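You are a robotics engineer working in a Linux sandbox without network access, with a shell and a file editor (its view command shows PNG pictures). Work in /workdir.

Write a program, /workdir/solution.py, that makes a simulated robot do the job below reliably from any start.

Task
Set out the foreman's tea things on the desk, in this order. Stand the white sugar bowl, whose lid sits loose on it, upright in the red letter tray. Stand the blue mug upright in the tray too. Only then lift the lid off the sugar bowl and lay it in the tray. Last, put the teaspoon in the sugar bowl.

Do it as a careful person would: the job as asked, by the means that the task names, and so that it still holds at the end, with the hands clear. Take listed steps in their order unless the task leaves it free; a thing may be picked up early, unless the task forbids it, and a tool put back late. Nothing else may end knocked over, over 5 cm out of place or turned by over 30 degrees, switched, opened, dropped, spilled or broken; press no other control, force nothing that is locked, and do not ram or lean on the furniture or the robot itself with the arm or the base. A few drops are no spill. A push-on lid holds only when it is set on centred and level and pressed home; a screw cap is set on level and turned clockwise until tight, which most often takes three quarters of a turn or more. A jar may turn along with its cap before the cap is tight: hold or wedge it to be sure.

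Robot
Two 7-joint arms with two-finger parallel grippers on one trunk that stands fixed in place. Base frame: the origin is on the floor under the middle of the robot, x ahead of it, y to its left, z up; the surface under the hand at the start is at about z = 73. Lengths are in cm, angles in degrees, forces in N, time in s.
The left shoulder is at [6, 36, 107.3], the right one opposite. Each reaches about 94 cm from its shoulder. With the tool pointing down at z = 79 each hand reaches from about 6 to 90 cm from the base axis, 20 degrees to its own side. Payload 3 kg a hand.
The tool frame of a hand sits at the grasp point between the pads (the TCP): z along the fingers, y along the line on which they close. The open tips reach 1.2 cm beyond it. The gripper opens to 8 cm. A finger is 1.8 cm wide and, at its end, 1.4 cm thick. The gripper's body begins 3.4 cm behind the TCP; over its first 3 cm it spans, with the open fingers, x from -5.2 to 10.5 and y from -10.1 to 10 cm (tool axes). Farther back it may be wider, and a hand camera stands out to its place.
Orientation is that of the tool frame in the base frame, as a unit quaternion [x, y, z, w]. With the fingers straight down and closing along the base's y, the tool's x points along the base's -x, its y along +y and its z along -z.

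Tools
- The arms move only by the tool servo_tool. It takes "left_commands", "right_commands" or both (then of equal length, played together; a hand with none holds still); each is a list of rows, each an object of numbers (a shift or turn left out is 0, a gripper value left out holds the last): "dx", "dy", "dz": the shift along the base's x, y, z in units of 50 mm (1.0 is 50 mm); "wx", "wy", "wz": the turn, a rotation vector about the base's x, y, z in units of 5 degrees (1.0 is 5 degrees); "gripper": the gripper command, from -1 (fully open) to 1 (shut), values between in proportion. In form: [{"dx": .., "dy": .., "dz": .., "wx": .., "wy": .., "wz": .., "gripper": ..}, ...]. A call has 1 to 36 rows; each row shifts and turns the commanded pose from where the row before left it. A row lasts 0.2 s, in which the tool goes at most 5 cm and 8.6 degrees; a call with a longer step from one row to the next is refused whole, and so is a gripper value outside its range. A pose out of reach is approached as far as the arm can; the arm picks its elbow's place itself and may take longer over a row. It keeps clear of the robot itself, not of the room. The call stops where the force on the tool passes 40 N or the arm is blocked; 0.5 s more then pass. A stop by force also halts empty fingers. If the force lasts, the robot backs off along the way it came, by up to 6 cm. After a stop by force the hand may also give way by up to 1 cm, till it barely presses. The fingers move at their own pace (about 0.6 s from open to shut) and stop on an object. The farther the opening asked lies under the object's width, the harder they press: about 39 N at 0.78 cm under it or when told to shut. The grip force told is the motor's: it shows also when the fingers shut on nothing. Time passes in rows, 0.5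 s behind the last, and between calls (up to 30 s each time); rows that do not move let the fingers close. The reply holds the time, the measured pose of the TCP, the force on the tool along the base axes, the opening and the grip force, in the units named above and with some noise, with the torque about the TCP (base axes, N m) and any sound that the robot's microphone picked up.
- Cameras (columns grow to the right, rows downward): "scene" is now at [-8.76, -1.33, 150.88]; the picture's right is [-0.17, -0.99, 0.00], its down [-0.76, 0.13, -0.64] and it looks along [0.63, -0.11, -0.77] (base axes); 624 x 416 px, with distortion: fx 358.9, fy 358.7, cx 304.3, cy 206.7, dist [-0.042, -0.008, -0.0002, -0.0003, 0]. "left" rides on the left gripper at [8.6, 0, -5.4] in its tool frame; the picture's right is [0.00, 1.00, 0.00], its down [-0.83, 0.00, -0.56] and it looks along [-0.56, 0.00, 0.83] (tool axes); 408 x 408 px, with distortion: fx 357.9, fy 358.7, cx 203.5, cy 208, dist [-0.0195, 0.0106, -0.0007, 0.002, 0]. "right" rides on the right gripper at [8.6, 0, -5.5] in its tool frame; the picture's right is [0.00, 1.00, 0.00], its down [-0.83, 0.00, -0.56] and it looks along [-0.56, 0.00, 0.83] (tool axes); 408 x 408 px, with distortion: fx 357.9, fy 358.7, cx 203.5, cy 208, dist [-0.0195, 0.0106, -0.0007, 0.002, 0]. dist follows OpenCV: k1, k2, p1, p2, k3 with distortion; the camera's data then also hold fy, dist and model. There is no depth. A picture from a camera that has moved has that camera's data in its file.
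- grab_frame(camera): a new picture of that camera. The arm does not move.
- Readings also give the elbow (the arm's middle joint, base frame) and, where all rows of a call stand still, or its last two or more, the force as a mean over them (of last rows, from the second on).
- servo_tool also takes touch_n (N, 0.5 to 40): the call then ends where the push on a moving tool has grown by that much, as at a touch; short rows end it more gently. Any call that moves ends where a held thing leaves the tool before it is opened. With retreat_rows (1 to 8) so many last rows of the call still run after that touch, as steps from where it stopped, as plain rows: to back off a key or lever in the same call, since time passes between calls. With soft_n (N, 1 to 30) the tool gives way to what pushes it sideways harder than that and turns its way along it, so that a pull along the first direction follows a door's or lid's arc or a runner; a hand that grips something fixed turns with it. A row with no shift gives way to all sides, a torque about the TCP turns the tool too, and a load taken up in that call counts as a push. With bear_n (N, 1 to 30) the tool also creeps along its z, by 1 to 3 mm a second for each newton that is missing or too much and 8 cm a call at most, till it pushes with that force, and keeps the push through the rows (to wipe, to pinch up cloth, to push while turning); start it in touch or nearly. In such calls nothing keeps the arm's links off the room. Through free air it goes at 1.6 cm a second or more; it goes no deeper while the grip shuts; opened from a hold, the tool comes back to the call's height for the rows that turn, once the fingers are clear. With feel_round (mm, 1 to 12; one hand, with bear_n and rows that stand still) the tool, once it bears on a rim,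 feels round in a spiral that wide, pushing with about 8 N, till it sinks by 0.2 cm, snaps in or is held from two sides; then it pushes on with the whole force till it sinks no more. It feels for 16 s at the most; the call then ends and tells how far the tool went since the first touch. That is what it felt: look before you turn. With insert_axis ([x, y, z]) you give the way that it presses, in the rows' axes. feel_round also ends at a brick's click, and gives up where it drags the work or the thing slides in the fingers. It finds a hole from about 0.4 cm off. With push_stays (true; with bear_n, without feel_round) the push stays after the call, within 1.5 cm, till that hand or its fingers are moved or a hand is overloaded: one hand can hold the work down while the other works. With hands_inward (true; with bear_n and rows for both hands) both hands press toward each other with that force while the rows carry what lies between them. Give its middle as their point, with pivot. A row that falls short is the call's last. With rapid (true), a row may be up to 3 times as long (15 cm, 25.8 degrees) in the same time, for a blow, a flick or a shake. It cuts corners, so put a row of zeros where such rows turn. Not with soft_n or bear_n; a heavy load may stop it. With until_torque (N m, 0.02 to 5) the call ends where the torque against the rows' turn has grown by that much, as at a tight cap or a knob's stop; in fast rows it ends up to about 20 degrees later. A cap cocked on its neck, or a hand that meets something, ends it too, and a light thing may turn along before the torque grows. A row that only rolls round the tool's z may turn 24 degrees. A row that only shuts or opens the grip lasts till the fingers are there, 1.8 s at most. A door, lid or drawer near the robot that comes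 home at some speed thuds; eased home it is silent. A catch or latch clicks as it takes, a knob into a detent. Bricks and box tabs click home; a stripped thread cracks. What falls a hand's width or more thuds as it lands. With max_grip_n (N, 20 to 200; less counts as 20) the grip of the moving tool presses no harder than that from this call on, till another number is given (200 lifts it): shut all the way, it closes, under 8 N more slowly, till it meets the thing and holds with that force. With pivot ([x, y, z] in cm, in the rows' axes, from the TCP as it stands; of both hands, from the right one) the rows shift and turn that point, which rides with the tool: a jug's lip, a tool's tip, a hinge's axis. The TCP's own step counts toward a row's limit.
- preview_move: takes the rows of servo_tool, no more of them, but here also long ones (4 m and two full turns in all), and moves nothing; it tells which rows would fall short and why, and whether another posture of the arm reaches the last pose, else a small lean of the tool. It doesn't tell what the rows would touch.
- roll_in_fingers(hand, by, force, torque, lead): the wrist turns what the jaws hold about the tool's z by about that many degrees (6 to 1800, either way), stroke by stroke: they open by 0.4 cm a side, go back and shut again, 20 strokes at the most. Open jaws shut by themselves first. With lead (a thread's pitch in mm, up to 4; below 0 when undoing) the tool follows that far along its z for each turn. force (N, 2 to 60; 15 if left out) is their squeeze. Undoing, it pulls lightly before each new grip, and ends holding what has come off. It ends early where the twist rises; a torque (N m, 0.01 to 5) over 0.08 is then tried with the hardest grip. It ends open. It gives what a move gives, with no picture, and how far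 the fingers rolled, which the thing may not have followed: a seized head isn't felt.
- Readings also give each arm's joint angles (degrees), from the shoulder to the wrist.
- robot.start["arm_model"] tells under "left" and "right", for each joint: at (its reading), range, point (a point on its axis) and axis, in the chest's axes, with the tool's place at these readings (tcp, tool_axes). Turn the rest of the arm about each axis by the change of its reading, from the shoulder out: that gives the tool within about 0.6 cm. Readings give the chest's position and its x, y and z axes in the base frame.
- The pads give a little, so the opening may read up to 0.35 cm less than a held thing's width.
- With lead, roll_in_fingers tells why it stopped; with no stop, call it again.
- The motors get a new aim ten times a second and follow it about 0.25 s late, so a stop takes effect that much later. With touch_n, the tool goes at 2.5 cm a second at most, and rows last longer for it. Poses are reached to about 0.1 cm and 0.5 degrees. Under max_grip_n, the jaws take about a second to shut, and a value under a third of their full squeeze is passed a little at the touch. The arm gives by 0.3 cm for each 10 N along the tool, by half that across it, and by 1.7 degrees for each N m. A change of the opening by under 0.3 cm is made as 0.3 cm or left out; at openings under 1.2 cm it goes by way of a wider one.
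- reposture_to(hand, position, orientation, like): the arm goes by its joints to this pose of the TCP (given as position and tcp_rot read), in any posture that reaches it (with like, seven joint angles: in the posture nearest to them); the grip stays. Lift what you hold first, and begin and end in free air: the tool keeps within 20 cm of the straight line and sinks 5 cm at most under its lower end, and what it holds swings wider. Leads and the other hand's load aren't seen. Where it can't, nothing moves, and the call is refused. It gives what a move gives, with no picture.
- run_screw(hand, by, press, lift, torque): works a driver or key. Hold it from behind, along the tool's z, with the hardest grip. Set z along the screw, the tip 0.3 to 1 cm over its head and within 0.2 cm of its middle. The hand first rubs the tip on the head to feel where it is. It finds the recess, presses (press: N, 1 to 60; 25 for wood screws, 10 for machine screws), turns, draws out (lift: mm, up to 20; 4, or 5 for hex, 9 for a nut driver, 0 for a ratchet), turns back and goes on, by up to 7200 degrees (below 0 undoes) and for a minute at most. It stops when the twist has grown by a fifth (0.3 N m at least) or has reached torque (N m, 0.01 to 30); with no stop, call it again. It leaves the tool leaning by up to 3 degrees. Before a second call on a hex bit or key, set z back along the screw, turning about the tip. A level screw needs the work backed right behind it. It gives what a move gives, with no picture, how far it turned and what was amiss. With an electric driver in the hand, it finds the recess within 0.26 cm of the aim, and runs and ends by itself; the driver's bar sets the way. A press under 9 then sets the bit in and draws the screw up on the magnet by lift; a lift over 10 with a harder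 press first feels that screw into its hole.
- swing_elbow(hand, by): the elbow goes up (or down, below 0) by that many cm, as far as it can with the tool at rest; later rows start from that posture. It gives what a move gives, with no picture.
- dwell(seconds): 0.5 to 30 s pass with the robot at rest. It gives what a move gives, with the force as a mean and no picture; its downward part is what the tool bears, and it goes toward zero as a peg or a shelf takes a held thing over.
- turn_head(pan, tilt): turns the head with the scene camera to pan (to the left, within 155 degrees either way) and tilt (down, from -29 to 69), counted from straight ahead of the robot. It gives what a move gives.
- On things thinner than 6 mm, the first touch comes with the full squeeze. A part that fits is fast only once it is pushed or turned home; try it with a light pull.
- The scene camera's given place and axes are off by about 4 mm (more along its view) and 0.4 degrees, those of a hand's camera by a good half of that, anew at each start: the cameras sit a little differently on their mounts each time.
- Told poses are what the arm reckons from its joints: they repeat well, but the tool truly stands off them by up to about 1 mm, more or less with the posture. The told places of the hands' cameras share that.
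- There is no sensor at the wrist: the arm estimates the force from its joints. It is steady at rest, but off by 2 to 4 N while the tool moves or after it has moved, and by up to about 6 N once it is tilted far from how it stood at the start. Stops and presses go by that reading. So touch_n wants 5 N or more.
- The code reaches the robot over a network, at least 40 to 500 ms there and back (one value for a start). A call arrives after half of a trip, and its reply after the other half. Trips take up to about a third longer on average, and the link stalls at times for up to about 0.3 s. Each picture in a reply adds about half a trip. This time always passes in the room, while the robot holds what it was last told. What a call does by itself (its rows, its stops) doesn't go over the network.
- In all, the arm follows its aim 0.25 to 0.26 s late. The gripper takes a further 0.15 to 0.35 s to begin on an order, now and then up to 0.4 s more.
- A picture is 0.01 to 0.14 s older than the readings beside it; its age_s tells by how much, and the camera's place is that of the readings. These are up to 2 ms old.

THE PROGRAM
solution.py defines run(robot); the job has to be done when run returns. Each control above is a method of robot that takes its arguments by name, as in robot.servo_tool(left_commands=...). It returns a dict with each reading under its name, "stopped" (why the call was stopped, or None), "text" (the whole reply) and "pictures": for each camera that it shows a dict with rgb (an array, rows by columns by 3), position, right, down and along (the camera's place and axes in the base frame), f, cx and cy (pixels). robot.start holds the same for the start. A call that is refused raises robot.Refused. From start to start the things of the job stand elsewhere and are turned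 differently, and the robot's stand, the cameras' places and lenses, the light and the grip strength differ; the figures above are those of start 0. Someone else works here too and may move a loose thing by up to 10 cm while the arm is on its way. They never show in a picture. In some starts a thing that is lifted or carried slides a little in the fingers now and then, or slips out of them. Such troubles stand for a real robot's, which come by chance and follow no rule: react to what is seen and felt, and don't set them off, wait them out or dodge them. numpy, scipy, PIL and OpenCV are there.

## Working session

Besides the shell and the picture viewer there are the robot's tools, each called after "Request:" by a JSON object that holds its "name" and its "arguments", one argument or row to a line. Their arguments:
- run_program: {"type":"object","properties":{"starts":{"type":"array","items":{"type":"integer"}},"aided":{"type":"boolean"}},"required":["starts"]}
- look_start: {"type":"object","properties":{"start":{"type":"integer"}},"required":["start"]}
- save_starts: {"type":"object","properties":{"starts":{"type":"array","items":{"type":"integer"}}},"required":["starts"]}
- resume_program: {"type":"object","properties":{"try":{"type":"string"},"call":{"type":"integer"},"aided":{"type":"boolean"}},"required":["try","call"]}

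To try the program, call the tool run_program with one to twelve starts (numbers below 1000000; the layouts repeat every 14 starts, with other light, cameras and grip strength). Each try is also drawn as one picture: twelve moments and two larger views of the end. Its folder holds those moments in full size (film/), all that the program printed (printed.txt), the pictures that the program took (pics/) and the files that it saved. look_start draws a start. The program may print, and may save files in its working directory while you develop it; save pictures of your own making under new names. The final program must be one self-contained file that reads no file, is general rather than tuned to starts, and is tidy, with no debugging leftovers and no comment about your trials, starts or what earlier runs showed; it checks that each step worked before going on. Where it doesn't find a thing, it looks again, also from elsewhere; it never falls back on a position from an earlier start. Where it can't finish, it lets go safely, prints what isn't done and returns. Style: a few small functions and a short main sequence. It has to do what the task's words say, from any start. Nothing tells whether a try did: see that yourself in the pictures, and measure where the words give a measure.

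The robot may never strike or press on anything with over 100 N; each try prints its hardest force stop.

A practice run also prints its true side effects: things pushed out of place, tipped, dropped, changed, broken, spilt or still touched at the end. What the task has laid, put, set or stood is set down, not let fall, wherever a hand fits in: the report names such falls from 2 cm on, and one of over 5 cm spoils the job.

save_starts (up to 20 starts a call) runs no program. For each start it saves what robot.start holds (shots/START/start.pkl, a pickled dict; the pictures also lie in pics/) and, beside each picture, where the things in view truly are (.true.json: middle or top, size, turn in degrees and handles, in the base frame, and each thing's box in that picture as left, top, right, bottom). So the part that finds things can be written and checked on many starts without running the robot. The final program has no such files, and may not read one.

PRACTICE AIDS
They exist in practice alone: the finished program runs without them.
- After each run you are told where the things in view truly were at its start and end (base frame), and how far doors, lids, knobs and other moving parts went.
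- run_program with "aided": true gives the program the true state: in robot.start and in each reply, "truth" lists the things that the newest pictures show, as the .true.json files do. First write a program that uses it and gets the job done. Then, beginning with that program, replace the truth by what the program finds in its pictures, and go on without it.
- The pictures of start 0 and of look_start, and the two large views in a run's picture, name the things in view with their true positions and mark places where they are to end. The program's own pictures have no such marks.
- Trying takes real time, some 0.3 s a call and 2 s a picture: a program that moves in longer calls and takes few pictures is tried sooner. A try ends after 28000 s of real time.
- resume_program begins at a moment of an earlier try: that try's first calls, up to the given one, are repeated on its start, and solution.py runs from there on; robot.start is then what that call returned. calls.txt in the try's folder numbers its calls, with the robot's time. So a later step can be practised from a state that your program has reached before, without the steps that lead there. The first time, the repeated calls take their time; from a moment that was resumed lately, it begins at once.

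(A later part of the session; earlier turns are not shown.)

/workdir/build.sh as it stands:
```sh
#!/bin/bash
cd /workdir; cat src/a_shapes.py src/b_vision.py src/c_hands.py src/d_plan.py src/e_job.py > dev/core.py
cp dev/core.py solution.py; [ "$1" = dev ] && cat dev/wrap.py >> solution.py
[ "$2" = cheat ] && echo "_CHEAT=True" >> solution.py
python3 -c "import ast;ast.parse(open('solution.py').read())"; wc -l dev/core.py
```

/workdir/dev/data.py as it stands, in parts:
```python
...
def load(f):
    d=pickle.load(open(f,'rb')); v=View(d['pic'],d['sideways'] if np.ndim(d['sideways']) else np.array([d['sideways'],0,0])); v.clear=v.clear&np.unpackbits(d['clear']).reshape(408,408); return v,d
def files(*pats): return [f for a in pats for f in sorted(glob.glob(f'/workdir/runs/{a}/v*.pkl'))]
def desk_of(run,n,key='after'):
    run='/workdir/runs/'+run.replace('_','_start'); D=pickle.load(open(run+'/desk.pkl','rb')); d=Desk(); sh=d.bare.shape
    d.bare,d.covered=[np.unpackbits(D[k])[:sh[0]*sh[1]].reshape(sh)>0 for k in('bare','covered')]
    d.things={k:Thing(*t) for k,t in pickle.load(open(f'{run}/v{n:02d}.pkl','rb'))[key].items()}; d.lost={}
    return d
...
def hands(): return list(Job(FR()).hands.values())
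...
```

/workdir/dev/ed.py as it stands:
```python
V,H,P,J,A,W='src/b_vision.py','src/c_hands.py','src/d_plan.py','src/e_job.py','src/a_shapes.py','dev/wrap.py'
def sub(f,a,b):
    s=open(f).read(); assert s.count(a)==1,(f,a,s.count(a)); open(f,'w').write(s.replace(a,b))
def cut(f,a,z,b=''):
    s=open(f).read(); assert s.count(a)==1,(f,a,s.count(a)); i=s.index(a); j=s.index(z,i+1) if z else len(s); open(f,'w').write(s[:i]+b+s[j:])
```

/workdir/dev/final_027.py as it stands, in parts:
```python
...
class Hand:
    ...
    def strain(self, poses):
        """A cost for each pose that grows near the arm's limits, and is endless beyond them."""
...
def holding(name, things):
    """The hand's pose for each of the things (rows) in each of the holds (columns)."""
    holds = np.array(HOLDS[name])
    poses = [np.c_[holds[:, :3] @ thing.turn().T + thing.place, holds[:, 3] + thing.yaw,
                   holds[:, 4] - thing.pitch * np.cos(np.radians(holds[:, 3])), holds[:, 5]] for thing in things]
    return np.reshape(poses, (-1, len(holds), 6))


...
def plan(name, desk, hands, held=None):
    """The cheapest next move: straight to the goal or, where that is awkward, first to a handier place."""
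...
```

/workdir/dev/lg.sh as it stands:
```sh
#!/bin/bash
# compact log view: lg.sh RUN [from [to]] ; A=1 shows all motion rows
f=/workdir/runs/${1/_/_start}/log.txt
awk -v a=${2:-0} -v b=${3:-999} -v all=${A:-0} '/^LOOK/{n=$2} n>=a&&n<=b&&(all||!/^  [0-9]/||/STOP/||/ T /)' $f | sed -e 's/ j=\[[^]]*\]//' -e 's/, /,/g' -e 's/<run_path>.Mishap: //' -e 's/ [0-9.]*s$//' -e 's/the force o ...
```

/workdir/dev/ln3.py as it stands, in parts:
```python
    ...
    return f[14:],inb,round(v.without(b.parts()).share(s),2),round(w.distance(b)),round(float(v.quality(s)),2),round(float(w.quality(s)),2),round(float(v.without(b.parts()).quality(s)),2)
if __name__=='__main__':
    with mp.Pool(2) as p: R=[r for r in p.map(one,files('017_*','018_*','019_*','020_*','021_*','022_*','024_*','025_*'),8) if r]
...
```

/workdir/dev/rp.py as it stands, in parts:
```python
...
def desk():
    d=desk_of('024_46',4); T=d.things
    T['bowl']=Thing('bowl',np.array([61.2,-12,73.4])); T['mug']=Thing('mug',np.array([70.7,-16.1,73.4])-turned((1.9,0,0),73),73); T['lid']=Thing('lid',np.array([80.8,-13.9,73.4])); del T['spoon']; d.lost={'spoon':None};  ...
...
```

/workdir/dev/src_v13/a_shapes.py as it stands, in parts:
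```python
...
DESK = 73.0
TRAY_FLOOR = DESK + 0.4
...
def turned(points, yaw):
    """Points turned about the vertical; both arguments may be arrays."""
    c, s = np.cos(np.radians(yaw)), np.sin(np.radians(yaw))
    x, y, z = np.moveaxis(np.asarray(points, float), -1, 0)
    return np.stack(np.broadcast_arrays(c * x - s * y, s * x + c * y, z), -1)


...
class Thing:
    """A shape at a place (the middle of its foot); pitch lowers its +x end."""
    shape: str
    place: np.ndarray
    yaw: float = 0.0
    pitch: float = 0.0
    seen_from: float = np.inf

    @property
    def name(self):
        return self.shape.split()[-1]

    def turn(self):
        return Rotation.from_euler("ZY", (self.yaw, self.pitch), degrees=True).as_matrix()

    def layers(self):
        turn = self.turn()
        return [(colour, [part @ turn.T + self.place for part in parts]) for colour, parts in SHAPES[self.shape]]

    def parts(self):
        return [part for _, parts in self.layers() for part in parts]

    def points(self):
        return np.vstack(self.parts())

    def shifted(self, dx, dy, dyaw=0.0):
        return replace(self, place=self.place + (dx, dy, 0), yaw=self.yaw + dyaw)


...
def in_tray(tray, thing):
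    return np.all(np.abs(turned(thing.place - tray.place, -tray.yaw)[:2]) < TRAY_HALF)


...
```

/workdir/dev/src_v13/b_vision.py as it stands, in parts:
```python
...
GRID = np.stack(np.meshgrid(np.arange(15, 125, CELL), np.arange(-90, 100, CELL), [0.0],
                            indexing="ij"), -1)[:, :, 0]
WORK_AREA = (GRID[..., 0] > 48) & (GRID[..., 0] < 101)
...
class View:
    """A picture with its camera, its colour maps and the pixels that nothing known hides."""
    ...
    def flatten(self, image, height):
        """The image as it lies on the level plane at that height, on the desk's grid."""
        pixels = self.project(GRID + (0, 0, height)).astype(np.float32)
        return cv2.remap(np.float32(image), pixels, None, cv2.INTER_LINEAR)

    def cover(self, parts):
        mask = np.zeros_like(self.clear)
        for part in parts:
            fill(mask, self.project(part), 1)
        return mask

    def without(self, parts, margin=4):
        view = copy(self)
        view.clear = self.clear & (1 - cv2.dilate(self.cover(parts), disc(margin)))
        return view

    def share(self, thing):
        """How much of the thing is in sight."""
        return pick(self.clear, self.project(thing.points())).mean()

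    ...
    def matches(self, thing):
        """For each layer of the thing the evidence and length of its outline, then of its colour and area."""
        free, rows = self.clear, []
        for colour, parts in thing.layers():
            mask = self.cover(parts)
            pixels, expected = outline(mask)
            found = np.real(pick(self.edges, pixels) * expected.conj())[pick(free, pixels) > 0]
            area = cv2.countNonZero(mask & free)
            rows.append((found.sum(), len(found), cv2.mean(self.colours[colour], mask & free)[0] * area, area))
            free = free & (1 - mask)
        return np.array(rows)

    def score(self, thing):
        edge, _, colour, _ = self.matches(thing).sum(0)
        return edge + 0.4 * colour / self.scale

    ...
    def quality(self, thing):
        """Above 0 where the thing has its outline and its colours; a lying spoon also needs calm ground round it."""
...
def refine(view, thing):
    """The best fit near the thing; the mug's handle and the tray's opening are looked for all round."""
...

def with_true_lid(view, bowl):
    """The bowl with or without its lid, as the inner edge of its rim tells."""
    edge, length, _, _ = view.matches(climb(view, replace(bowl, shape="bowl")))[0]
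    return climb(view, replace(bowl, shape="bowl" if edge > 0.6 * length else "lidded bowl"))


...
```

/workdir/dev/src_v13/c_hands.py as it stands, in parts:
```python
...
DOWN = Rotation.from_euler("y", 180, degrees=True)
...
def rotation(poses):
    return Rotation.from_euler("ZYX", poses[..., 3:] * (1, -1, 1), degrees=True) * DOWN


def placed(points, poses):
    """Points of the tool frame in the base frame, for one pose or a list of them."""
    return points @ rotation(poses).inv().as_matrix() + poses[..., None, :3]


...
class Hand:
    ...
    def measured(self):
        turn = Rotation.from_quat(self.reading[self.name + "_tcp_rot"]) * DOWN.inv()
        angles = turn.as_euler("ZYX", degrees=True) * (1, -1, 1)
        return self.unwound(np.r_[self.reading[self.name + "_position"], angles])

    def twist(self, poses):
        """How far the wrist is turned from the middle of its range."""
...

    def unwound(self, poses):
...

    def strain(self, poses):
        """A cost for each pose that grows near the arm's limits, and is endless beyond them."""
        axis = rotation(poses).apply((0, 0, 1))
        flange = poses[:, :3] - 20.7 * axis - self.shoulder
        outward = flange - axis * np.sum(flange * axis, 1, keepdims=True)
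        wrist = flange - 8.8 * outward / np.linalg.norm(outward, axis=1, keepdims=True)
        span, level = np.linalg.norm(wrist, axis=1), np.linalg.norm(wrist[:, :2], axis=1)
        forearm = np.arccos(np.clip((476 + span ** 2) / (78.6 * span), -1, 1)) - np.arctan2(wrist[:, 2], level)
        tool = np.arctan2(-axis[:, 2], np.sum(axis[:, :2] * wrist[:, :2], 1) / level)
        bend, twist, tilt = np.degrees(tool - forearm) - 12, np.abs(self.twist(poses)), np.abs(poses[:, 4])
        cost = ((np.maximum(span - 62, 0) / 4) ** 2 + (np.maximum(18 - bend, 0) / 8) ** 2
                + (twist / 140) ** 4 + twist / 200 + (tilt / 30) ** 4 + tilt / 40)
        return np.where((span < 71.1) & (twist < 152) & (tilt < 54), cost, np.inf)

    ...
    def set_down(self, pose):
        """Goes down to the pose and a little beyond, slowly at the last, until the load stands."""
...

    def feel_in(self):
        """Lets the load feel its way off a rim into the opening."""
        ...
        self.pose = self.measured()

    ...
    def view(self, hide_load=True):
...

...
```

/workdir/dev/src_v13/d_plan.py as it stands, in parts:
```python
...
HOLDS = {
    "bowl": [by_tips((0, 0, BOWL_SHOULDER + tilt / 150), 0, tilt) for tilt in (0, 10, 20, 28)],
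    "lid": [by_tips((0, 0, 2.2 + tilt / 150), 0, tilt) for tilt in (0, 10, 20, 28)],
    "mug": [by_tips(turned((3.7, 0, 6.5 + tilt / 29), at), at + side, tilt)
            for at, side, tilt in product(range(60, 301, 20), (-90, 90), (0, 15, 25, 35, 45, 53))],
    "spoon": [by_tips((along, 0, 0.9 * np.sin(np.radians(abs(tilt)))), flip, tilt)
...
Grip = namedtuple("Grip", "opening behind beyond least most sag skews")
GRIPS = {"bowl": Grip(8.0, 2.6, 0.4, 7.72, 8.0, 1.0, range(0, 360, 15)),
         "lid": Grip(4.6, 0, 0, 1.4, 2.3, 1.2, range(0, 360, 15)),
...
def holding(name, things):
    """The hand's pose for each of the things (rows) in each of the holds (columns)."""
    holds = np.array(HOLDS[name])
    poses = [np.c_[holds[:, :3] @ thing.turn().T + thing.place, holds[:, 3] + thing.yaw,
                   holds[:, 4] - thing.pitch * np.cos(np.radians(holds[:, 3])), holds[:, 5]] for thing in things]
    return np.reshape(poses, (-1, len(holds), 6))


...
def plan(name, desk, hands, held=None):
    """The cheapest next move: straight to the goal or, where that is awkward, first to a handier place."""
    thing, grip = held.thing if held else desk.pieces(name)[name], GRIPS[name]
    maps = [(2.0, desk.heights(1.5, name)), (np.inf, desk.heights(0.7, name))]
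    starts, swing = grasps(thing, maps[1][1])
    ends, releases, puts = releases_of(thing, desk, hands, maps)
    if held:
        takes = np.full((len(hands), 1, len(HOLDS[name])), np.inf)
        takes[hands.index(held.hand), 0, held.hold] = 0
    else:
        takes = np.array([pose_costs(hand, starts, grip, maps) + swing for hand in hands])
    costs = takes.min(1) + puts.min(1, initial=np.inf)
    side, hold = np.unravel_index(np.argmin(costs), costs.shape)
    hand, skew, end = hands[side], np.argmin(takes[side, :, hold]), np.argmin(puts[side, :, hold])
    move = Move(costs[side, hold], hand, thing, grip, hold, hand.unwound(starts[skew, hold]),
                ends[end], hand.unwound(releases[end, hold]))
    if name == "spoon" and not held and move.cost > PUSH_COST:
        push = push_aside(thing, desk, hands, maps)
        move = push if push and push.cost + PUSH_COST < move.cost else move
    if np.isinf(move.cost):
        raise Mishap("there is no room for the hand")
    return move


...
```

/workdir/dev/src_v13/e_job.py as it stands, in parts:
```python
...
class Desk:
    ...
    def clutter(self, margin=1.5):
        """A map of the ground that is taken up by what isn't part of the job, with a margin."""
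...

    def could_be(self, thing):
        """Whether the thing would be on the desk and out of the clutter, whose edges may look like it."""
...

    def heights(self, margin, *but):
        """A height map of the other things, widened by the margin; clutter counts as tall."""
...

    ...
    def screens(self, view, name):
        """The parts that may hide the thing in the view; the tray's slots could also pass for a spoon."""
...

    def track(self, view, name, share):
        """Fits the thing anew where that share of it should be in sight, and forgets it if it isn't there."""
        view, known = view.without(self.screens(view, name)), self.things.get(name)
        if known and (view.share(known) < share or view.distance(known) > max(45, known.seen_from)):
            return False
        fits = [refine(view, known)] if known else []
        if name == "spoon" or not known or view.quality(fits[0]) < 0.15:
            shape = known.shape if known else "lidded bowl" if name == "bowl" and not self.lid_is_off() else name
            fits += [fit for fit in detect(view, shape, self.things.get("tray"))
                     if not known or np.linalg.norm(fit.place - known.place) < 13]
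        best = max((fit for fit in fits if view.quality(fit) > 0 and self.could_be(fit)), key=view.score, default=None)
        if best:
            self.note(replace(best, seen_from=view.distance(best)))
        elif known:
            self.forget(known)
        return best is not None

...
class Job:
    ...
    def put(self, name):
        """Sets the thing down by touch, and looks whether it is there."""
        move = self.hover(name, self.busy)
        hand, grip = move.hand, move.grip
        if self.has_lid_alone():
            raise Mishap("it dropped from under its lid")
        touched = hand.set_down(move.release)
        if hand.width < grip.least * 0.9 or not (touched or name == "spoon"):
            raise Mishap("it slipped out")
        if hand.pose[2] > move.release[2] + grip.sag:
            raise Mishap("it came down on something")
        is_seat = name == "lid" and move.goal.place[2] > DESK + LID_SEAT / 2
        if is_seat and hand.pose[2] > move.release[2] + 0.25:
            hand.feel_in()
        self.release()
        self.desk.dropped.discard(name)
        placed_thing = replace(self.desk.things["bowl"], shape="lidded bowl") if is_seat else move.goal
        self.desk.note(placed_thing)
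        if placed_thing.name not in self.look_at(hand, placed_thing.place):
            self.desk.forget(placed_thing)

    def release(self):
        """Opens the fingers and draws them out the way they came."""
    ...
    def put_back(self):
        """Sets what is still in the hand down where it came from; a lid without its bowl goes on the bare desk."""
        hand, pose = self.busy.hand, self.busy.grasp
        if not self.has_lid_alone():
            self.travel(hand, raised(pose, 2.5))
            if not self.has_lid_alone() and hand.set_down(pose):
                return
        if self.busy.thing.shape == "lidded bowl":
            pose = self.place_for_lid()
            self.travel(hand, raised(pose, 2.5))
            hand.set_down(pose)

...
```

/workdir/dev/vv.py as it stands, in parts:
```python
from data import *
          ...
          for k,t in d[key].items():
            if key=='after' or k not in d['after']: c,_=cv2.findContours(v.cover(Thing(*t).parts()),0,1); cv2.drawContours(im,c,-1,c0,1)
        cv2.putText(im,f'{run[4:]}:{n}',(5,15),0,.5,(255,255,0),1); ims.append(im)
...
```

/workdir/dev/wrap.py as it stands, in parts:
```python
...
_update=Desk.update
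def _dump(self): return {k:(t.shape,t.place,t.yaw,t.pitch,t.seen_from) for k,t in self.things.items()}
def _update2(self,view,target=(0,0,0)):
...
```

View /workdir/dev/v.png

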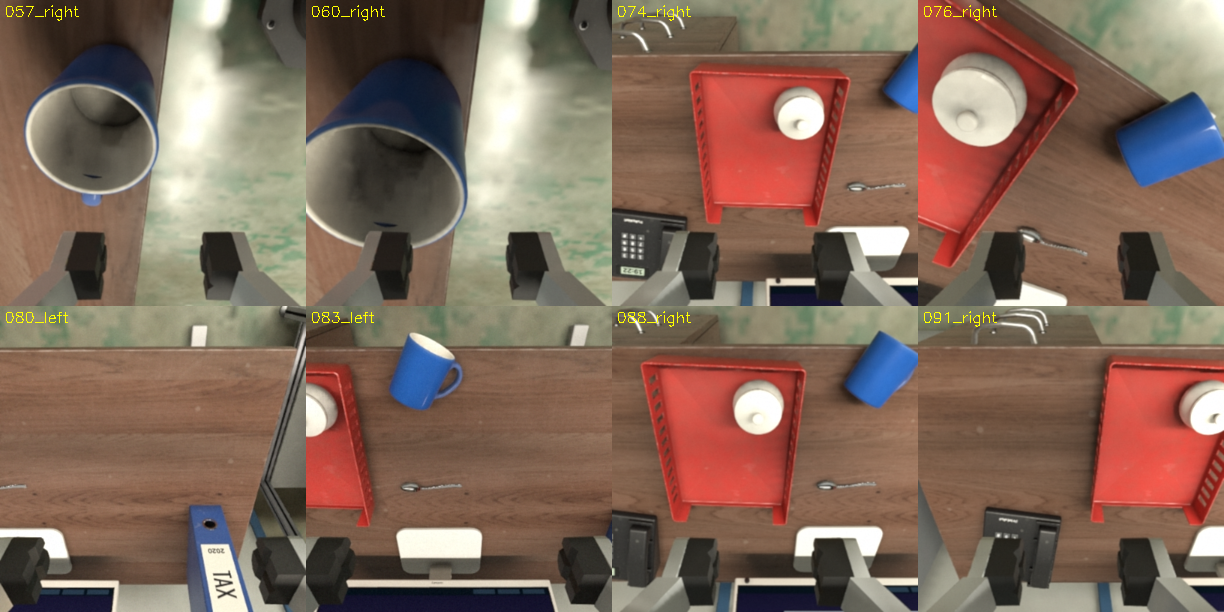

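```bash
cd /workdir; PYTHONPATH=dev python3 - <<'E'
from ed import *
# shapes
sub(A,'''    """A shape at a place (the middle of its foot); pitch lowers its +x end."""''',
'''    """A shape at a place (the middle of its foot); it is spun about its axis, then pitch lowers its +x side."""''')
sub(A,'''    pitch: float = 0.0
    seen_from''','''    pitch: float = 0.0
    spin: float = 0.0
    seen_from''')
sub(A,'''Rotation.from_euler("ZY", (self.yaw, self.pitch), degrees=True)''','''Rotation.from_euler("ZYZ", (self.yaw, self.pitch, self.spin), degrees=True)''')
sub(A,'''    def turn(self):''','''    @property
    def is_toppled(self):
        return self.pitch == 90

    def turn(self):''')
# vision
sub(V,'''        free, rows = self.clear, []
        for colour, parts in thing.layers():
''','''        free, rows = self.clear, []
        hides_mouth = thing.is_toppled and (self.eye - thing.place) @ thing.turn()[:, 2] < 13
        for colour, parts in thing.layers()[int(hides_mouth):]:
''')
sub(V,'''def with_true_lid(''','''def toppled_mugs(view, ground, tray):
    """Fits of a mug that lies on its side and its handle, where that ground is bluest."""
    blue = cv2.blur(view.flatten((view.colours["blue"] > 0) * view.clear, DESK + 5) * ground, (25, 25))
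    spot = Thing("mug", GRID[np.unravel_index(np.argmax(blue), blue.shape)])
    middle = spot.place + (0, 0, 3.8 + (TRAY_FLOOR if in_tray(tray, spot) else DESK))
    for spin in (-67, 67) if blue.max() > 0.5 else ():
        mugs = [Thing("mug", middle - turned((along, 0, 0), yaw), yaw, 90, spin)
                for yaw, along in product(range(0, 360, 15), (3, 4.5, 6))]
        mug = refine(view, max(mugs, key=view.score))
        if view.share(mug) > 0.8:
            yield mug


def with_true_lid(''')
# hands
sub(H,'''def placed(points, poses):''','''def angles(turn):
    """The yaw, tilt and roll of a hand with that rotation."""
    return (turn * DOWN.inv()).as_euler("ZYX", degrees=True) * (1, -1, 1)


def placed(points, poses):''')
sub(H,'''        turn = Rotation.from_quat(self.reading[self.name + "_tcp_rot"]) * DOWN.inv()
        angles = turn.as_euler("ZYX", degrees=True) * (1, -1, 1)
        return self.unwound(np.r_[self.reading[self.name + "_position"], angles])''',
'''        turn = Rotation.from_quat(self.reading[self.name + "_tcp_rot"])
        return self.unwound(np.r_[self.reading[self.name + "_position"], angles(turn)])''')
sub(H,'''        bend, twist, tilt = np.degrees(tool - forearm) - 12, np.abs(self.twist(poses)), np.abs(poses[:, 4])''',
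'''        bend, twist, tilt = np.degrees(tool - forearm) - 12, np.abs(self.twist(poses)), np.hypot(*poses[:, 4:].T)''')
# plan
sub(P,'''    holds = np.array(HOLDS[name])
    poses = [np.c_[holds[:, :3] @ thing.turn().T + thing.place, holds[:, 3] + thing.yaw,
                   holds[:, 4] - thing.pitch * np.cos(np.radians(holds[:, 3])), holds[:, 5]] for thing in things]
''','''    holds, turns = np.array(HOLDS[name]), [Rotation.from_matrix(thing.turn()) for thing in things]
    poses = [np.c_[turn.apply(holds[:, :3]) + thing.place, angles(turn * rotation(holds))]
             for thing, turn in zip(things, turns)]
''')
sub(P,'''    maps = [(2.0, desk.heights(1.5, name))''','''    if thing.is_toppled and not held:
        grip = grip._replace(behind=-3)
    maps = [(2.0, desk.heights(1.5, name))''')
sub(P,'''Grip(8.0, 2.6, 0.4, 7.72, 8.0, 1.0,''','''Grip(8.0, 2.6, 0.4, 7.72, 8.0, 1.6,''')
# job
sub(J,'''                     if not known or np.linalg.norm(fit.place - known.place) < 13]
''','''                     if not known or np.linalg.norm(fit.place - known.place) < 13]
        if name == "mug" and name in self.dropped:
            fits += toppled_mugs(view, WORK_AREA & (self.clutter() == 0), self.things["tray"])
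''')
sub(J,'''            hand.feel_in()
        self.release()
''','''            hand.feel_in()
        self.busy = self.busy._replace(grip=grip)
        self.release()
''')
sub(J,'''        """Sets what is still in the hand down where it came from; a lid without its bowl goes on the bare desk."""
        hand, pose = self.busy.hand, self.busy.grasp
''','''        """Sets what is still in the hand down where it came from; a lid carried off alone goes on the bare desk."""
        hand, pose = self.busy.hand, self.busy.grasp
        if np.linalg.norm((hand.pose - pose)[:3]) < 2.3 and hand.set_down(pose):
            return
''')
sub(W,'(t.shape,t.place,t.yaw,t.pitch,t.seen_from)','(t.shape,t.place,t.yaw,t.pitch,t.spin,t.seen_from)')
E
./build.sh dev; cd dev; cat > t2.py <<'E'
from data import *
import json
def pic(f):
    d=json.load(open(f[:-4]+'.json')); d={k:(np.array(v) if isinstance(v,list) else v) for k,v in d.items()}; d['rgb']=cv2.imread(f)[...,::-1]; return d
tray=Thing('tray',np.array([73.7,-16.9,73]),87)
ims=[]
for f in sorted(glob.glob('/workdir/runs/027_start61/pics/*.png')):
    n=int(f.split('/')[-1][:3])
    if not 70<n<125: continue
    v=View(pic(f),np.zeros(3)); t0=time.time()
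    fits=list(toppled_mugs(v,WORK_AREA&(GRID[...,1]<45),tray))
    print(f[-13:],[(np.round(m.place,1).tolist(),round(m.yaw),m.spin,round(v.score(m)),round(v.quality(m),2)) for m in fits],round(time.time()-t0,1))
    if fits:
        m=max(fits,key=v.score); im=v.rgb.copy(); c,_=cv2.findContours(v.cover(m.parts()),1,1); cv2.drawContours(im,c,-1,(0,255,0),1); ims.append(im)
ims=ims[:6]
while len(ims)%3: ims.append(ims[0]*0)
cv2.imwrite('v.png',np.vstack([np.hstack(ims[i:i+3]) for i in range(0,len(ims),3)])[...,::-1])
E
python3 t2.py
```

```text
1168 dev/core.py
074_right.png [] 0.9
076_right.png [([62.0, 6.5, 76.8], 151, -67, 771, np.float64(0.52)), ([53.7, 11.2, 76.8], 331, 67, 757, np.float64(0.49))] 0.8
/080_left.png [] 0.0
/083_left.png [([62.0, 6.5, 76.8], 152, -67, 798, np.float64(0.5)), ([62.0, 6.4, 76.8], 151, 67, 581, np.float64(0.07))] 0.8
088_right.png [([61.8, 6.7, 76.8], 152, -67, 573, np.float64(0.52)), ([53.3, 11.0, 76.8], 334, 67, 548, np.float64(0.41))] 0.5
091_right.png [] 0.0
093_right.png [] 0.0
097_right.png [] 0.7
/100_left.png [([62.0, 6.4, 76.8], 151, -67, 703, np.float64(0.5)), ([62.0, 6.4, 76.8], 151, 67, 520, np.float64(0.11))] 1.1
/104_left.png [] 1.0
/106_left.png [] 0.0
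110_right.png [] 0.9
112_right.png [([53.6, 11.2, 76.8], 331, -67, 673, np.float64(-0.01)), ([53.7, 11.2, 76.8], 331, 67, 754, np.float64(0.48))] 0.9
/116_left.png [] 0.0
/119_left.png [([62.0, 6.5, 76.8], 152, -67, 796, np.float64(0.5)), ([62.0, 6.5, 76.8], 151, 67, 584, np.float64(0.07))] 1.1
124_right.png [([61.8, 6.7, 76.8], 152, -67, 567, np.float64(0.53)), ([53.3, 11.0, 76.8], 334, 67, 543, np.float64(0.41))] 0.7
```

View /workdir/dev/v.png

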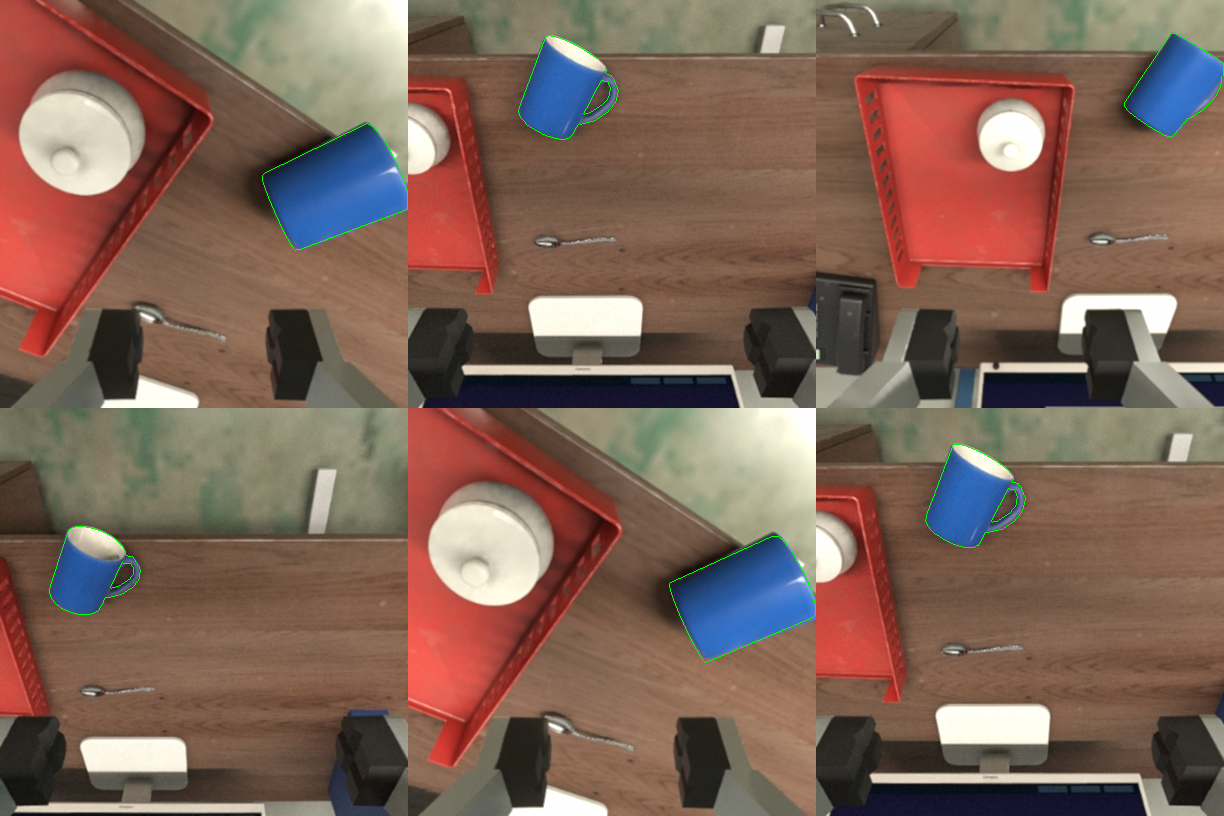

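```bash
cd /workdir; PYTHONPATH=dev python3 - <<'E'
from ed import *
sub(V,'''    for spin in (-67, 67) if blue.max() > 0.5 else ():
        mugs = [Thing("mug", middle - turned((along, 0, 0), yaw), yaw, 90, spin)
                for yaw, along in product(range(0, 360, 15), (3, 4.5, 6))]
        mug = refine(view, max(mugs, key=view.score))
        if view.share(mug) > 0.8:
            yield mug
''','''    if blue.max() < 0.5:
        return
    rough = max((Thing("mug", middle - turned((along, 0, 0), yaw), yaw, 90, spin)
                 for yaw, along, spin in product(range(0, 360, 15), (3, 4.5, 6), (-67, 67))), key=view.score)
    flipped = rough.shifted(*turned((9.5, 0, 0), rough.yaw)[:2], 180)
    for mug, spin in product((rough, flipped), (-67, 67)):
        mug = refine(view, replace(mug, spin=spin))
        if view.share(mug) > 0.9:
            yield mug
''')
E
./build.sh dev; cd dev; python3 t2.py | grep -v '\[\]' | sed 's/np.float64//g'
sed -i 's/d.things={k:Thing(\*t) for k,t in pickle/d.things={k:old(t) for k,t in pickle/' data.py; cat >> data.py <<'E'
def old(t): return Thing(*t) if len(t)==6 else Thing(*t[:4],0,t[4])
E
cat > t3.py <<'E'
from data import *
import multiprocessing as mp, os
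def one(f):
    d=pickle.load(open(f,'rb'))
    if 'mug' not in d['after'] or not os.path.exists(os.path.dirname(f)+'/desk.pkl'): return
    v,d=load(f); D=desk_of(f.split('/')[-2].replace('start',''),int(f.split('/v')[-1][:-4]))
    w=v.without(D.screens(v,'mug')); m=D.things['mug']
    fits=[x for x in toppled_mugs(w,WORK_AREA&(D.clutter()==0),D.things['tray']) if D.could_be(x)]
    if not fits: return
    b=max(fits,key=w.quality); up=refine(w,m)
    return f[14:],round(float(w.quality(b)),2),round(w.score(b)),round(w.score(up)),round(float(w.share(m)),2)
if __name__=='__main__':
    with mp.Pool(2) as p: R=[r for r in p.map(one,files('021_*','022_*','025_start[35]*','026_*'),8) if r]
    R.sort(key=lambda r:-r[1]); print(len(R)); print(*R[:12],sep='\n')
E
time python3 t3.py
```

```text
1171 dev/core.py
076_right.png [([53.7, 11.2, 76.8], 332, -67, 675, (-0.01)), ([53.7, 11.2, 76.8], 331, 67, 757, (0.49)), ([62.0, 6.6, 76.8], 511, -67, 769, (0.52)), ([62.1, 6.8, 76.8], 513, 67, 657, (-0.05))] 1.8
/083_left.png [([62.0, 6.5, 76.8], 152, -67, 798, (0.5)), ([62.0, 6.4, 76.8], 151, 67, 581, (0.07)), ([53.6, 11.0, 76.8], 332, -67, 429, (-0.02)), ([53.4, 10.8, 76.8], 334, 67, 532, (0.19))] 1.5
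088_right.png [([61.8, 6.7, 76.8], 152, -67, 573, (0.52)), ([61.8, 6.8, 76.8], 152, 67, 495, (-0.03)), ([53.4, 11.1, 76.8], 333, -67, 526, (0.04)), ([53.3, 11.1, 76.8], 334, 67, 547, (0.42))] 0.8
/100_left.png [([62.0, 6.4, 76.8], 151, -67, 703, (0.5)), ([62.0, 6.4, 76.8], 151, 67, 520, (0.11)), ([53.5, 11.1, 76.8], 331, -67, 305, (-0.04)), ([53.3, 10.8, 76.8], 335, 67, 400, (0.17))] 1.0
112_right.png [([53.6, 11.2, 76.8], 331, -67, 673, (-0.01)), ([53.7, 11.2, 76.8], 331, 67, 754, (0.48)), ([62.0, 6.6, 76.8], 511, -67, 768, (0.52)), ([62.0, 6.5, 76.8], 510, 67, 660, (-0.05))] 1.1
/119_left.png [([62.0, 6.5, 76.8], 152, -67, 796, (0.5)), ([62.0, 6.5, 76.8], 151, 67, 584, (0.07)), ([53.5, 10.9, 76.8], 333, -67, 426, (-0.04)), ([53.4, 10.8, 76.8], 335, 67, 533, (0.18))] 1.1
124_right.png [([61.8, 6.7, 76.8], 152, -67, 567, (0.53)), ([61.8, 6.8, 76.8], 152, 67, 490, (-0.04)), ([53.4, 11.2, 76.8], 332, -67, 518, (0.03)), ([53.4, 11.1, 76.8], 334, 67, 543, (0.42))] 0.8multiprocessing.pool.RemoteTraceback: 
"""
Traceback (most recent call last):
  File "/workdir/dev/t3.py", line 8, in one
    fits=[x for x in toppled_mugs(w,WORK_AREA&(D.clutter()==0),D.things['tray']) if D.could_be(x)]
                                                               ~~~~~~~~^^^^^^^^
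KeyError: 'tray'
"""

The above exception was the direct cause of the following exception:

Traceback (most recent call last):
  File "/workdir/dev/t3.py", line 13, in <module>
    with mp.Pool(2) as p: R=[r for r in p.map(one,files('021_*','022_*','025_start[35]*','026_*'),8) if r]
                                        ~~~~~^^^^^^^^^^^^^^^^^^^^^^^^^^^^^^^^^^^^^^^^^^^^^^^^^^^^^^^
KeyError: 'tray'

real	1m53.616s
user	3m41.622s
sys	0m3.291s
```

```bash
cd /workdir; PYTHONPATH=dev python3 - <<'E'
from ed import *
sub(V,'''TRAY_FLOOR if in_tray(tray, spot) else DESK''','''TRAY_FLOOR if tray and in_tray(tray, spot) else DESK''')
sub(J,'''(self.clutter() == 0), self.things["tray"])''','''(self.clutter() == 0), self.things.get("tray"))''')
E
./build.sh dev; grep -n 'things\["' src/*.py; cd dev; sed -i "s/D.things\['tray'\]/D.things.get('tray')/" t3.py; time python3 t3.py
```

```text
1171 dev/core.py
src/d_plan.py:80:    tray, is_lid = desk.things["tray"], thing.name == "lid"
src/d_plan.py:96:    return [replace(spoon, place=desk.things["bowl"].place + turned((1.0, 0, 0.8), spoon.yaw)
src/d_plan.py:105:        seats = [replace(lid_on(desk.things["bowl"]), yaw=yaw) for yaw in range(0, 360, 15)]
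src/e_job.py:104:        bowl, view = self.things["bowl"], view.without(self.screens(view, "bowl"))
src/e_job.py:108:        if self.things["bowl"].shape != "bowl":
src/e_job.py:291:        placed_thing = replace(self.desk.things["bowl"], shape="lidded bowl") if is_seat else move.goal
src/e_job.py:366:                    self.look_from(52, self.desk.things["tray"].place[1])
121
('022_start39/v03.pkl', 0.07, 273, 635, 1.0)
('021_start4/v10.pkl', 0.06, 278, 516, 0.7)
('026_start53/v19.pkl', -0.04, 181, 608, 1.0)
('025_start30/v05.pkl', -0.05, 200, 404, 1.0)
('025_start52/v02.pkl', -0.05, 199, 441, 0.88)
('026_start53/v27.pkl', -0.05, 178, 605, 1.0)
('026_start53/v33.pkl', -0.05, 178, 611, 1.0)
('022_start32/v01.pkl', -0.06, 202, 387, 0.9)
('022_start39/v38.pkl', -0.06, 181, 612, 1.0)
('025_start32/v01.pkl', -0.06, 202, 384, 0.9)
('022_start39/v05.pkl', -0.07, 333, 869, 0.85)
('026_start53/v38.pkl', -0.07, 174, 609, 1.0)
real	2m31.346s
user	4m55.197s
sys	0m4.220s
```

```bash
cd /workdir/dev; cat > t4.py <<'E'
from data import *
import importlib.util
sp=importlib.util.spec_from_file_location('prev','/workdir/dev/final_027.py'); prev=importlib.util.module_from_spec(sp); sys.modules['prev']=prev; sp.loader.exec_module(prev)
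h=hands()[0]
for name,things in (('mug',[Thing('mug',np.array([70,3,73.]),y) for y in (0,77,-170)]),('bowl',[Thing('bowl',np.array([70,3,73.]),30)]),('spoon',[Thing('spoon',np.array([70,3,73.]),y,p) for y in (0,130) for p in (0,56)])):
    a=h.unwound(holding(name,things).reshape(-1,6)); b=h.unwound(prev.holding(name,[prev.Thing(t.shape,t.place,t.yaw,t.pitch) for t in things]).reshape(-1,6))
    ok=np.abs(b[:,4])<54; print(name,np.abs(a-b)[ok].max().round(6),np.isinf(h.strain(a[~ok])).all() if (~ok).any() else '')
D=desk_of('026_48',12); print({k:np.round(t.place).tolist() for k,t in D.things.items()}); D.dropped.add('mug')
for mid in ((59,10),(68,12),(78,10),(66,45)):
    line=[]
    for yaw in range(0,360,45):
        D.things['mug']=Thing('mug',np.array([*mid,76.8])-turned((4.7,0,0),yaw),yaw,90,-67 if yaw%90 else 67); t0=time.time()
        try: m=plan('mug',D,hands()); line.append(f'{yaw}:{m.hand.name[0]}{m.cost:.0f} {np.round(m.grasp[3:]).astype(int).tolist()}>{m.release[3]:.0f},{m.release[4]:.0f}{"T" if in_tray(D.things["tray"],m.goal) else ""}')
        except Mishap as e: line.append(f'{yaw}:-')
    print(mid,' | '.join(line).replace(', ',','),round(time.time()-t0,1))
E
python3 t4.py
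```

```text
mug 0.0 
bowl 0.0 
spoon 0.0 True
{'spoon': [81.0, 32.0, 73.0], 'tray': [69.0, -20.0, 73.0], 'bowl': [60.0, -19.0, 73.0]}
(59, 10) 0:l22 [-2,-37,-4]>-110,53T | 45:l19 [48,-45,4]>10,45T | 90:l43 [74,-34,-28]>-110,53T | 135:r16 [138,-45,4]>90,45T | 180:r17 [196,-43,23]>70,45T | 225:l34 [-114,-41,31]>10,45T | 270:l17 [-93,-45,-4]>-90,45T | 315:r21 [-24,-41,31]>-70,45T 0.8
(68, 12) 0:- | 45:l20 [48,-45,4]>10,45T | 90:l18 [87,-45,-4]>-90,45T | 135:r17 [119,-43,-23]>110,45T | 180:r17 [196,-43,23]>70,45T | 225:l20 [-132,-45,4]>10,45T | 270:l18 [-93,-45,-4]>-90,45T | 315:- 0.8
(78, 10) 0:- | 45:l29 [33,-35,-21]>50,53 | 90:l21 [87,-45,-4]>-90,45T | 135:r20 [119,-43,-23]>110,45T | 180:r19 [178,-37,-4]>70,53T | 225:l26 [-119,-34,28]>10,53T | 270:l26 [-78,-35,21]>-110,53T | 315:- 0.8
(66, 45) 0:l25 [-2,-37,-4]>-110,53T | 45:l22 [47,-37,4]>10,53T | 90:l18 [87,-45,-4]>-90,45T | 135:l85 [111,-29,-43]>-90,53T | 180:l53 [-168,-35,21]>-110,53T | 225:l28 [-147,-35,-21]>50,53 | 270:l18 [-93,-45,-4]>-90,45T | 315:l21 [-42,-45,4]>10,45T 0.8
```

Request:
{"name": "run_program", "arguments": {
  "starts": [61,55,46],
  "aided": true
}}

```text
start 61: the program ran to its end; ended at 217 s after 109 calls; force stops 0; side effects: none; picture: runs/028_start61/film.png
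truly, at the start (base frame, cm): sugar bowl middle [73.0, 3.0, 76.2], turned 180.0 degrees; card tray top [73.7, -16.9, 73.4], turned 87.0 degrees; mug middle [59.6, 11.6, 77.7], turned 85.0 degrees; sugar bowl lid middle [73.0, 3.0, 80.6], turned 180.0 degrees; teaspoon middle [84.6, 9.0, 73.7], turned -91.0 degrees; letter tray middle [73.7, -16.9, 76.2], turned 87.0 degrees
truly, at the end (base frame, cm): sugar bowl middle [63.9, -10.8, 76.6], turned -120.0 degrees; card tray top [73.7, -16.9, 73.4], turned 87.0 degrees; mug middle [64.7, -20.7, 78.1], turned 44.0 degrees; sugar bowl lid middle [79.4, -17.4, 75.2], turned -154.0 degrees; teaspoon middle [66.0, -9.5, 79.1], turned -164.0 degrees
truly, parts that move: monitor power button slides from 0 (shut) to 2 (open) mm: -0 at the start, -0 to -0 on the way, -0 at the end; top foremans desk drawer slides from 0 (shut) to 525 (open) mm: 0 at the start, 0 to 0 on the way, 0 at the end

start 55: the program ran to its end; ended at 398 s after 166 calls; force stops 0; side effects: none; picture: runs/028_start55/film.png
truly, at the start (base frame, cm): sugar bowl middle [73.0, 13.0, 76.2], turned 180.0 degrees; card tray top [67.1, -26.7, 73.4], turned -7.0 degrees; mug middle [85.8, 52.0, 77.7], turned 179.0 degrees; sugar bowl lid middle [73.0, 13.0, 80.6], turned 180.0 degrees; teaspoon middle [70.3, 45.1, 73.7], turned -132.0 degrees; letter tray middle [67.1, -26.7, 76.2], turned -7.0 degrees
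truly, at the end (base frame, cm): sugar bowl middle [62.6, -16.3, 76.6], turned -94.0 degrees; card tray top [67.1, -26.7, 73.4], turned -7.0 degrees; mug middle [60.6, -33.8, 78.1], turned 78.0 degrees; sugar bowl lid middle [73.3, -25.7, 75.2], turned -179.0 degrees; teaspoon middle [64.1, -18.3, 79.1], turned 114.0 degrees
truly, parts that move: monitor power button slides from 0 (shut) to 2 (open) mm: -0 at the start, -0 to -0 on the way, -0 at the end; top foremans desk drawer slides from 0 (shut) to 525 (open) mm: 0 at the start, 0 to 0 on the way, 0 at the end; middle foremans desk drawer slides from 0 (shut) to 525 (open) mm: 0 at the start, 0 to 0 on the way, 0 at the end; desk phone zero key slides from 0 (shut) to 2 (open) mm: -0 at the start, -0 to -0 on the way, -0 at the end; desk phone nine key slides from 0 (shut) to 2 (open) mm: -0 at the start, -0 to -0 on the way, -0 at the end
spoon: stopped in row 7 (left hand): the held thing left the tool; the commanded pose is now the measured one
spoon: the spoon is not to be seen

start 46: the program ran to its end; ended at 226 s after 113 calls; force stops 0; side effects: none; picture: runs/028_start46/film.png
truly, at the start (base frame, cm): sugar bowl middle [73.0, 13.0, 76.2], turned 180.0 degrees; card tray top [70.9, -12.6, 73.4], turned 84.0 degrees; mug middle [91.3, 24.2, 77.7], turned 107.0 degrees; sugar bowl lid middle [73.0, 13.0, 80.6], turned 180.0 degrees; teaspoon middle [60.2, 8.0, 73.7], turned -164.0 degrees; letter tray middle [70.9, -12.6, 76.2], turned 84.0 degrees
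truly, at the end (base frame, cm): sugar bowl middle [61.3, -11.8, 76.6], turned 100.0 degrees; mug middle [72.8, -6.0, 78.1], turned 34.0 degrees; sugar bowl lid middle [76.2, -19.4, 75.2], turned 105.0 degrees; teaspoon middle [69.5, 4.8, 73.7], turned -170.0 degrees
truly, parts that move: monitor power button slides from 0 (shut) to 2 (open) mm: -0 at the start, -0 to -0 on the way, -0 at the end; top foremans desk drawer slides from 0 (shut) to 525 (open) mm: 0 at the start, 0 to 0 on the way, 0 at the end; desk phone zero key slides from 0 (shut) to 2 (open) mm: -0 at the start, -0 to -0 on the way, -0 at the end; middle foremans desk drawer slides from 0 (shut) to 525 (open) mm: 0 at the start, 0 to 0 on the way, 0 at the end
spoon: the spoon is not to be seen
spoon: there is no room for the hand
spoon: there is no room for the hand
spoon: there is no room for the hand
spoon: there is no room for the hand
spoon: there is no room for the hand
spoon: there is no room for the hand
spoon: there is no room for the hand
spoon: there is no room for the hand
spoon: there is no room for the hand
Not done: the teaspoon is not in the sugar bowl
```

```bash
cd /workdir; dev/lg.sh 028_46 | cut -c1-170 | grep -v "^ELBOW" | tail -32 | head -18; cd dev; sed -i 's/v.cover(Thing(\*t).parts())/v.cover(old(t).parts())/' vv.py; ls ../runs/028_start46/v*.pkl | tail -1; python3 vv.py - 028_46:19,20,21,22
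```

```text
  148.0 r n=13 T [76.19,-19.51,78.54,79.7,-0.07,-0.09] F=[1.2,0.3,1.1] w=1.91  
HELD lid [76.3,-19.4,75.2] 105.0 tilt 0 foot 73.4
  150.8 r n=12 T [76.28,-19.49,76.95,79.7,-0.07,-0.09] F=[-0.3,-0.7,1.1] w=1.91 STOP touch
RELEASE lid
HELD lid [76.2,-19.4,75.2] 105.0 tilt 0 foot 73.4
LOOK 18 0.5s | lid q0.56 e=[-0.06,-0.08] | mug q0.50 e=[-0.06,-0.17] -1
LOOK 19
PLAN spoon left c=12.2 h=23 g=[65.0,9.3,74.5,35.6,-40.0] r=[61.3,-16.6,83.9,-90.0,16.0] goal=[61.3,-15.4,79.5],90
LOOK 20 1.5s | spoon q0.31 e=[0.86,0.1] 0
PLAN spoon left c=10.1 h=23 g=[65.2,9.3,74.5,36.4,-40.0] r=[61.3,-16.6,83.9,-90.0,16.0] goal=[61.3,-15.4,79.5],90
MOVED spoon [60.2,8.0,73.7] -164.0 -> [67.1,5.6,73.7] -166.0 tilt 5
MOVED spoon [67.1,5.6,73.7] -166.0 -> [69.5,4.8,73.7] -170.0 tilt 18
LOOK 21 1.5s LOST ['spoon']
MISHAP the spoon is not to be seen
LOOK 22 2.5s | spoon q0.26 e=[-0.49,-0.32] -2
MISHAP there is no room for the hand
LOOK 23 2.6s | spoon q0.26 e=[0.06,-0.22] -2
MISHAP there is no room for the hand
../runs/028_start46/v30.pkl
```

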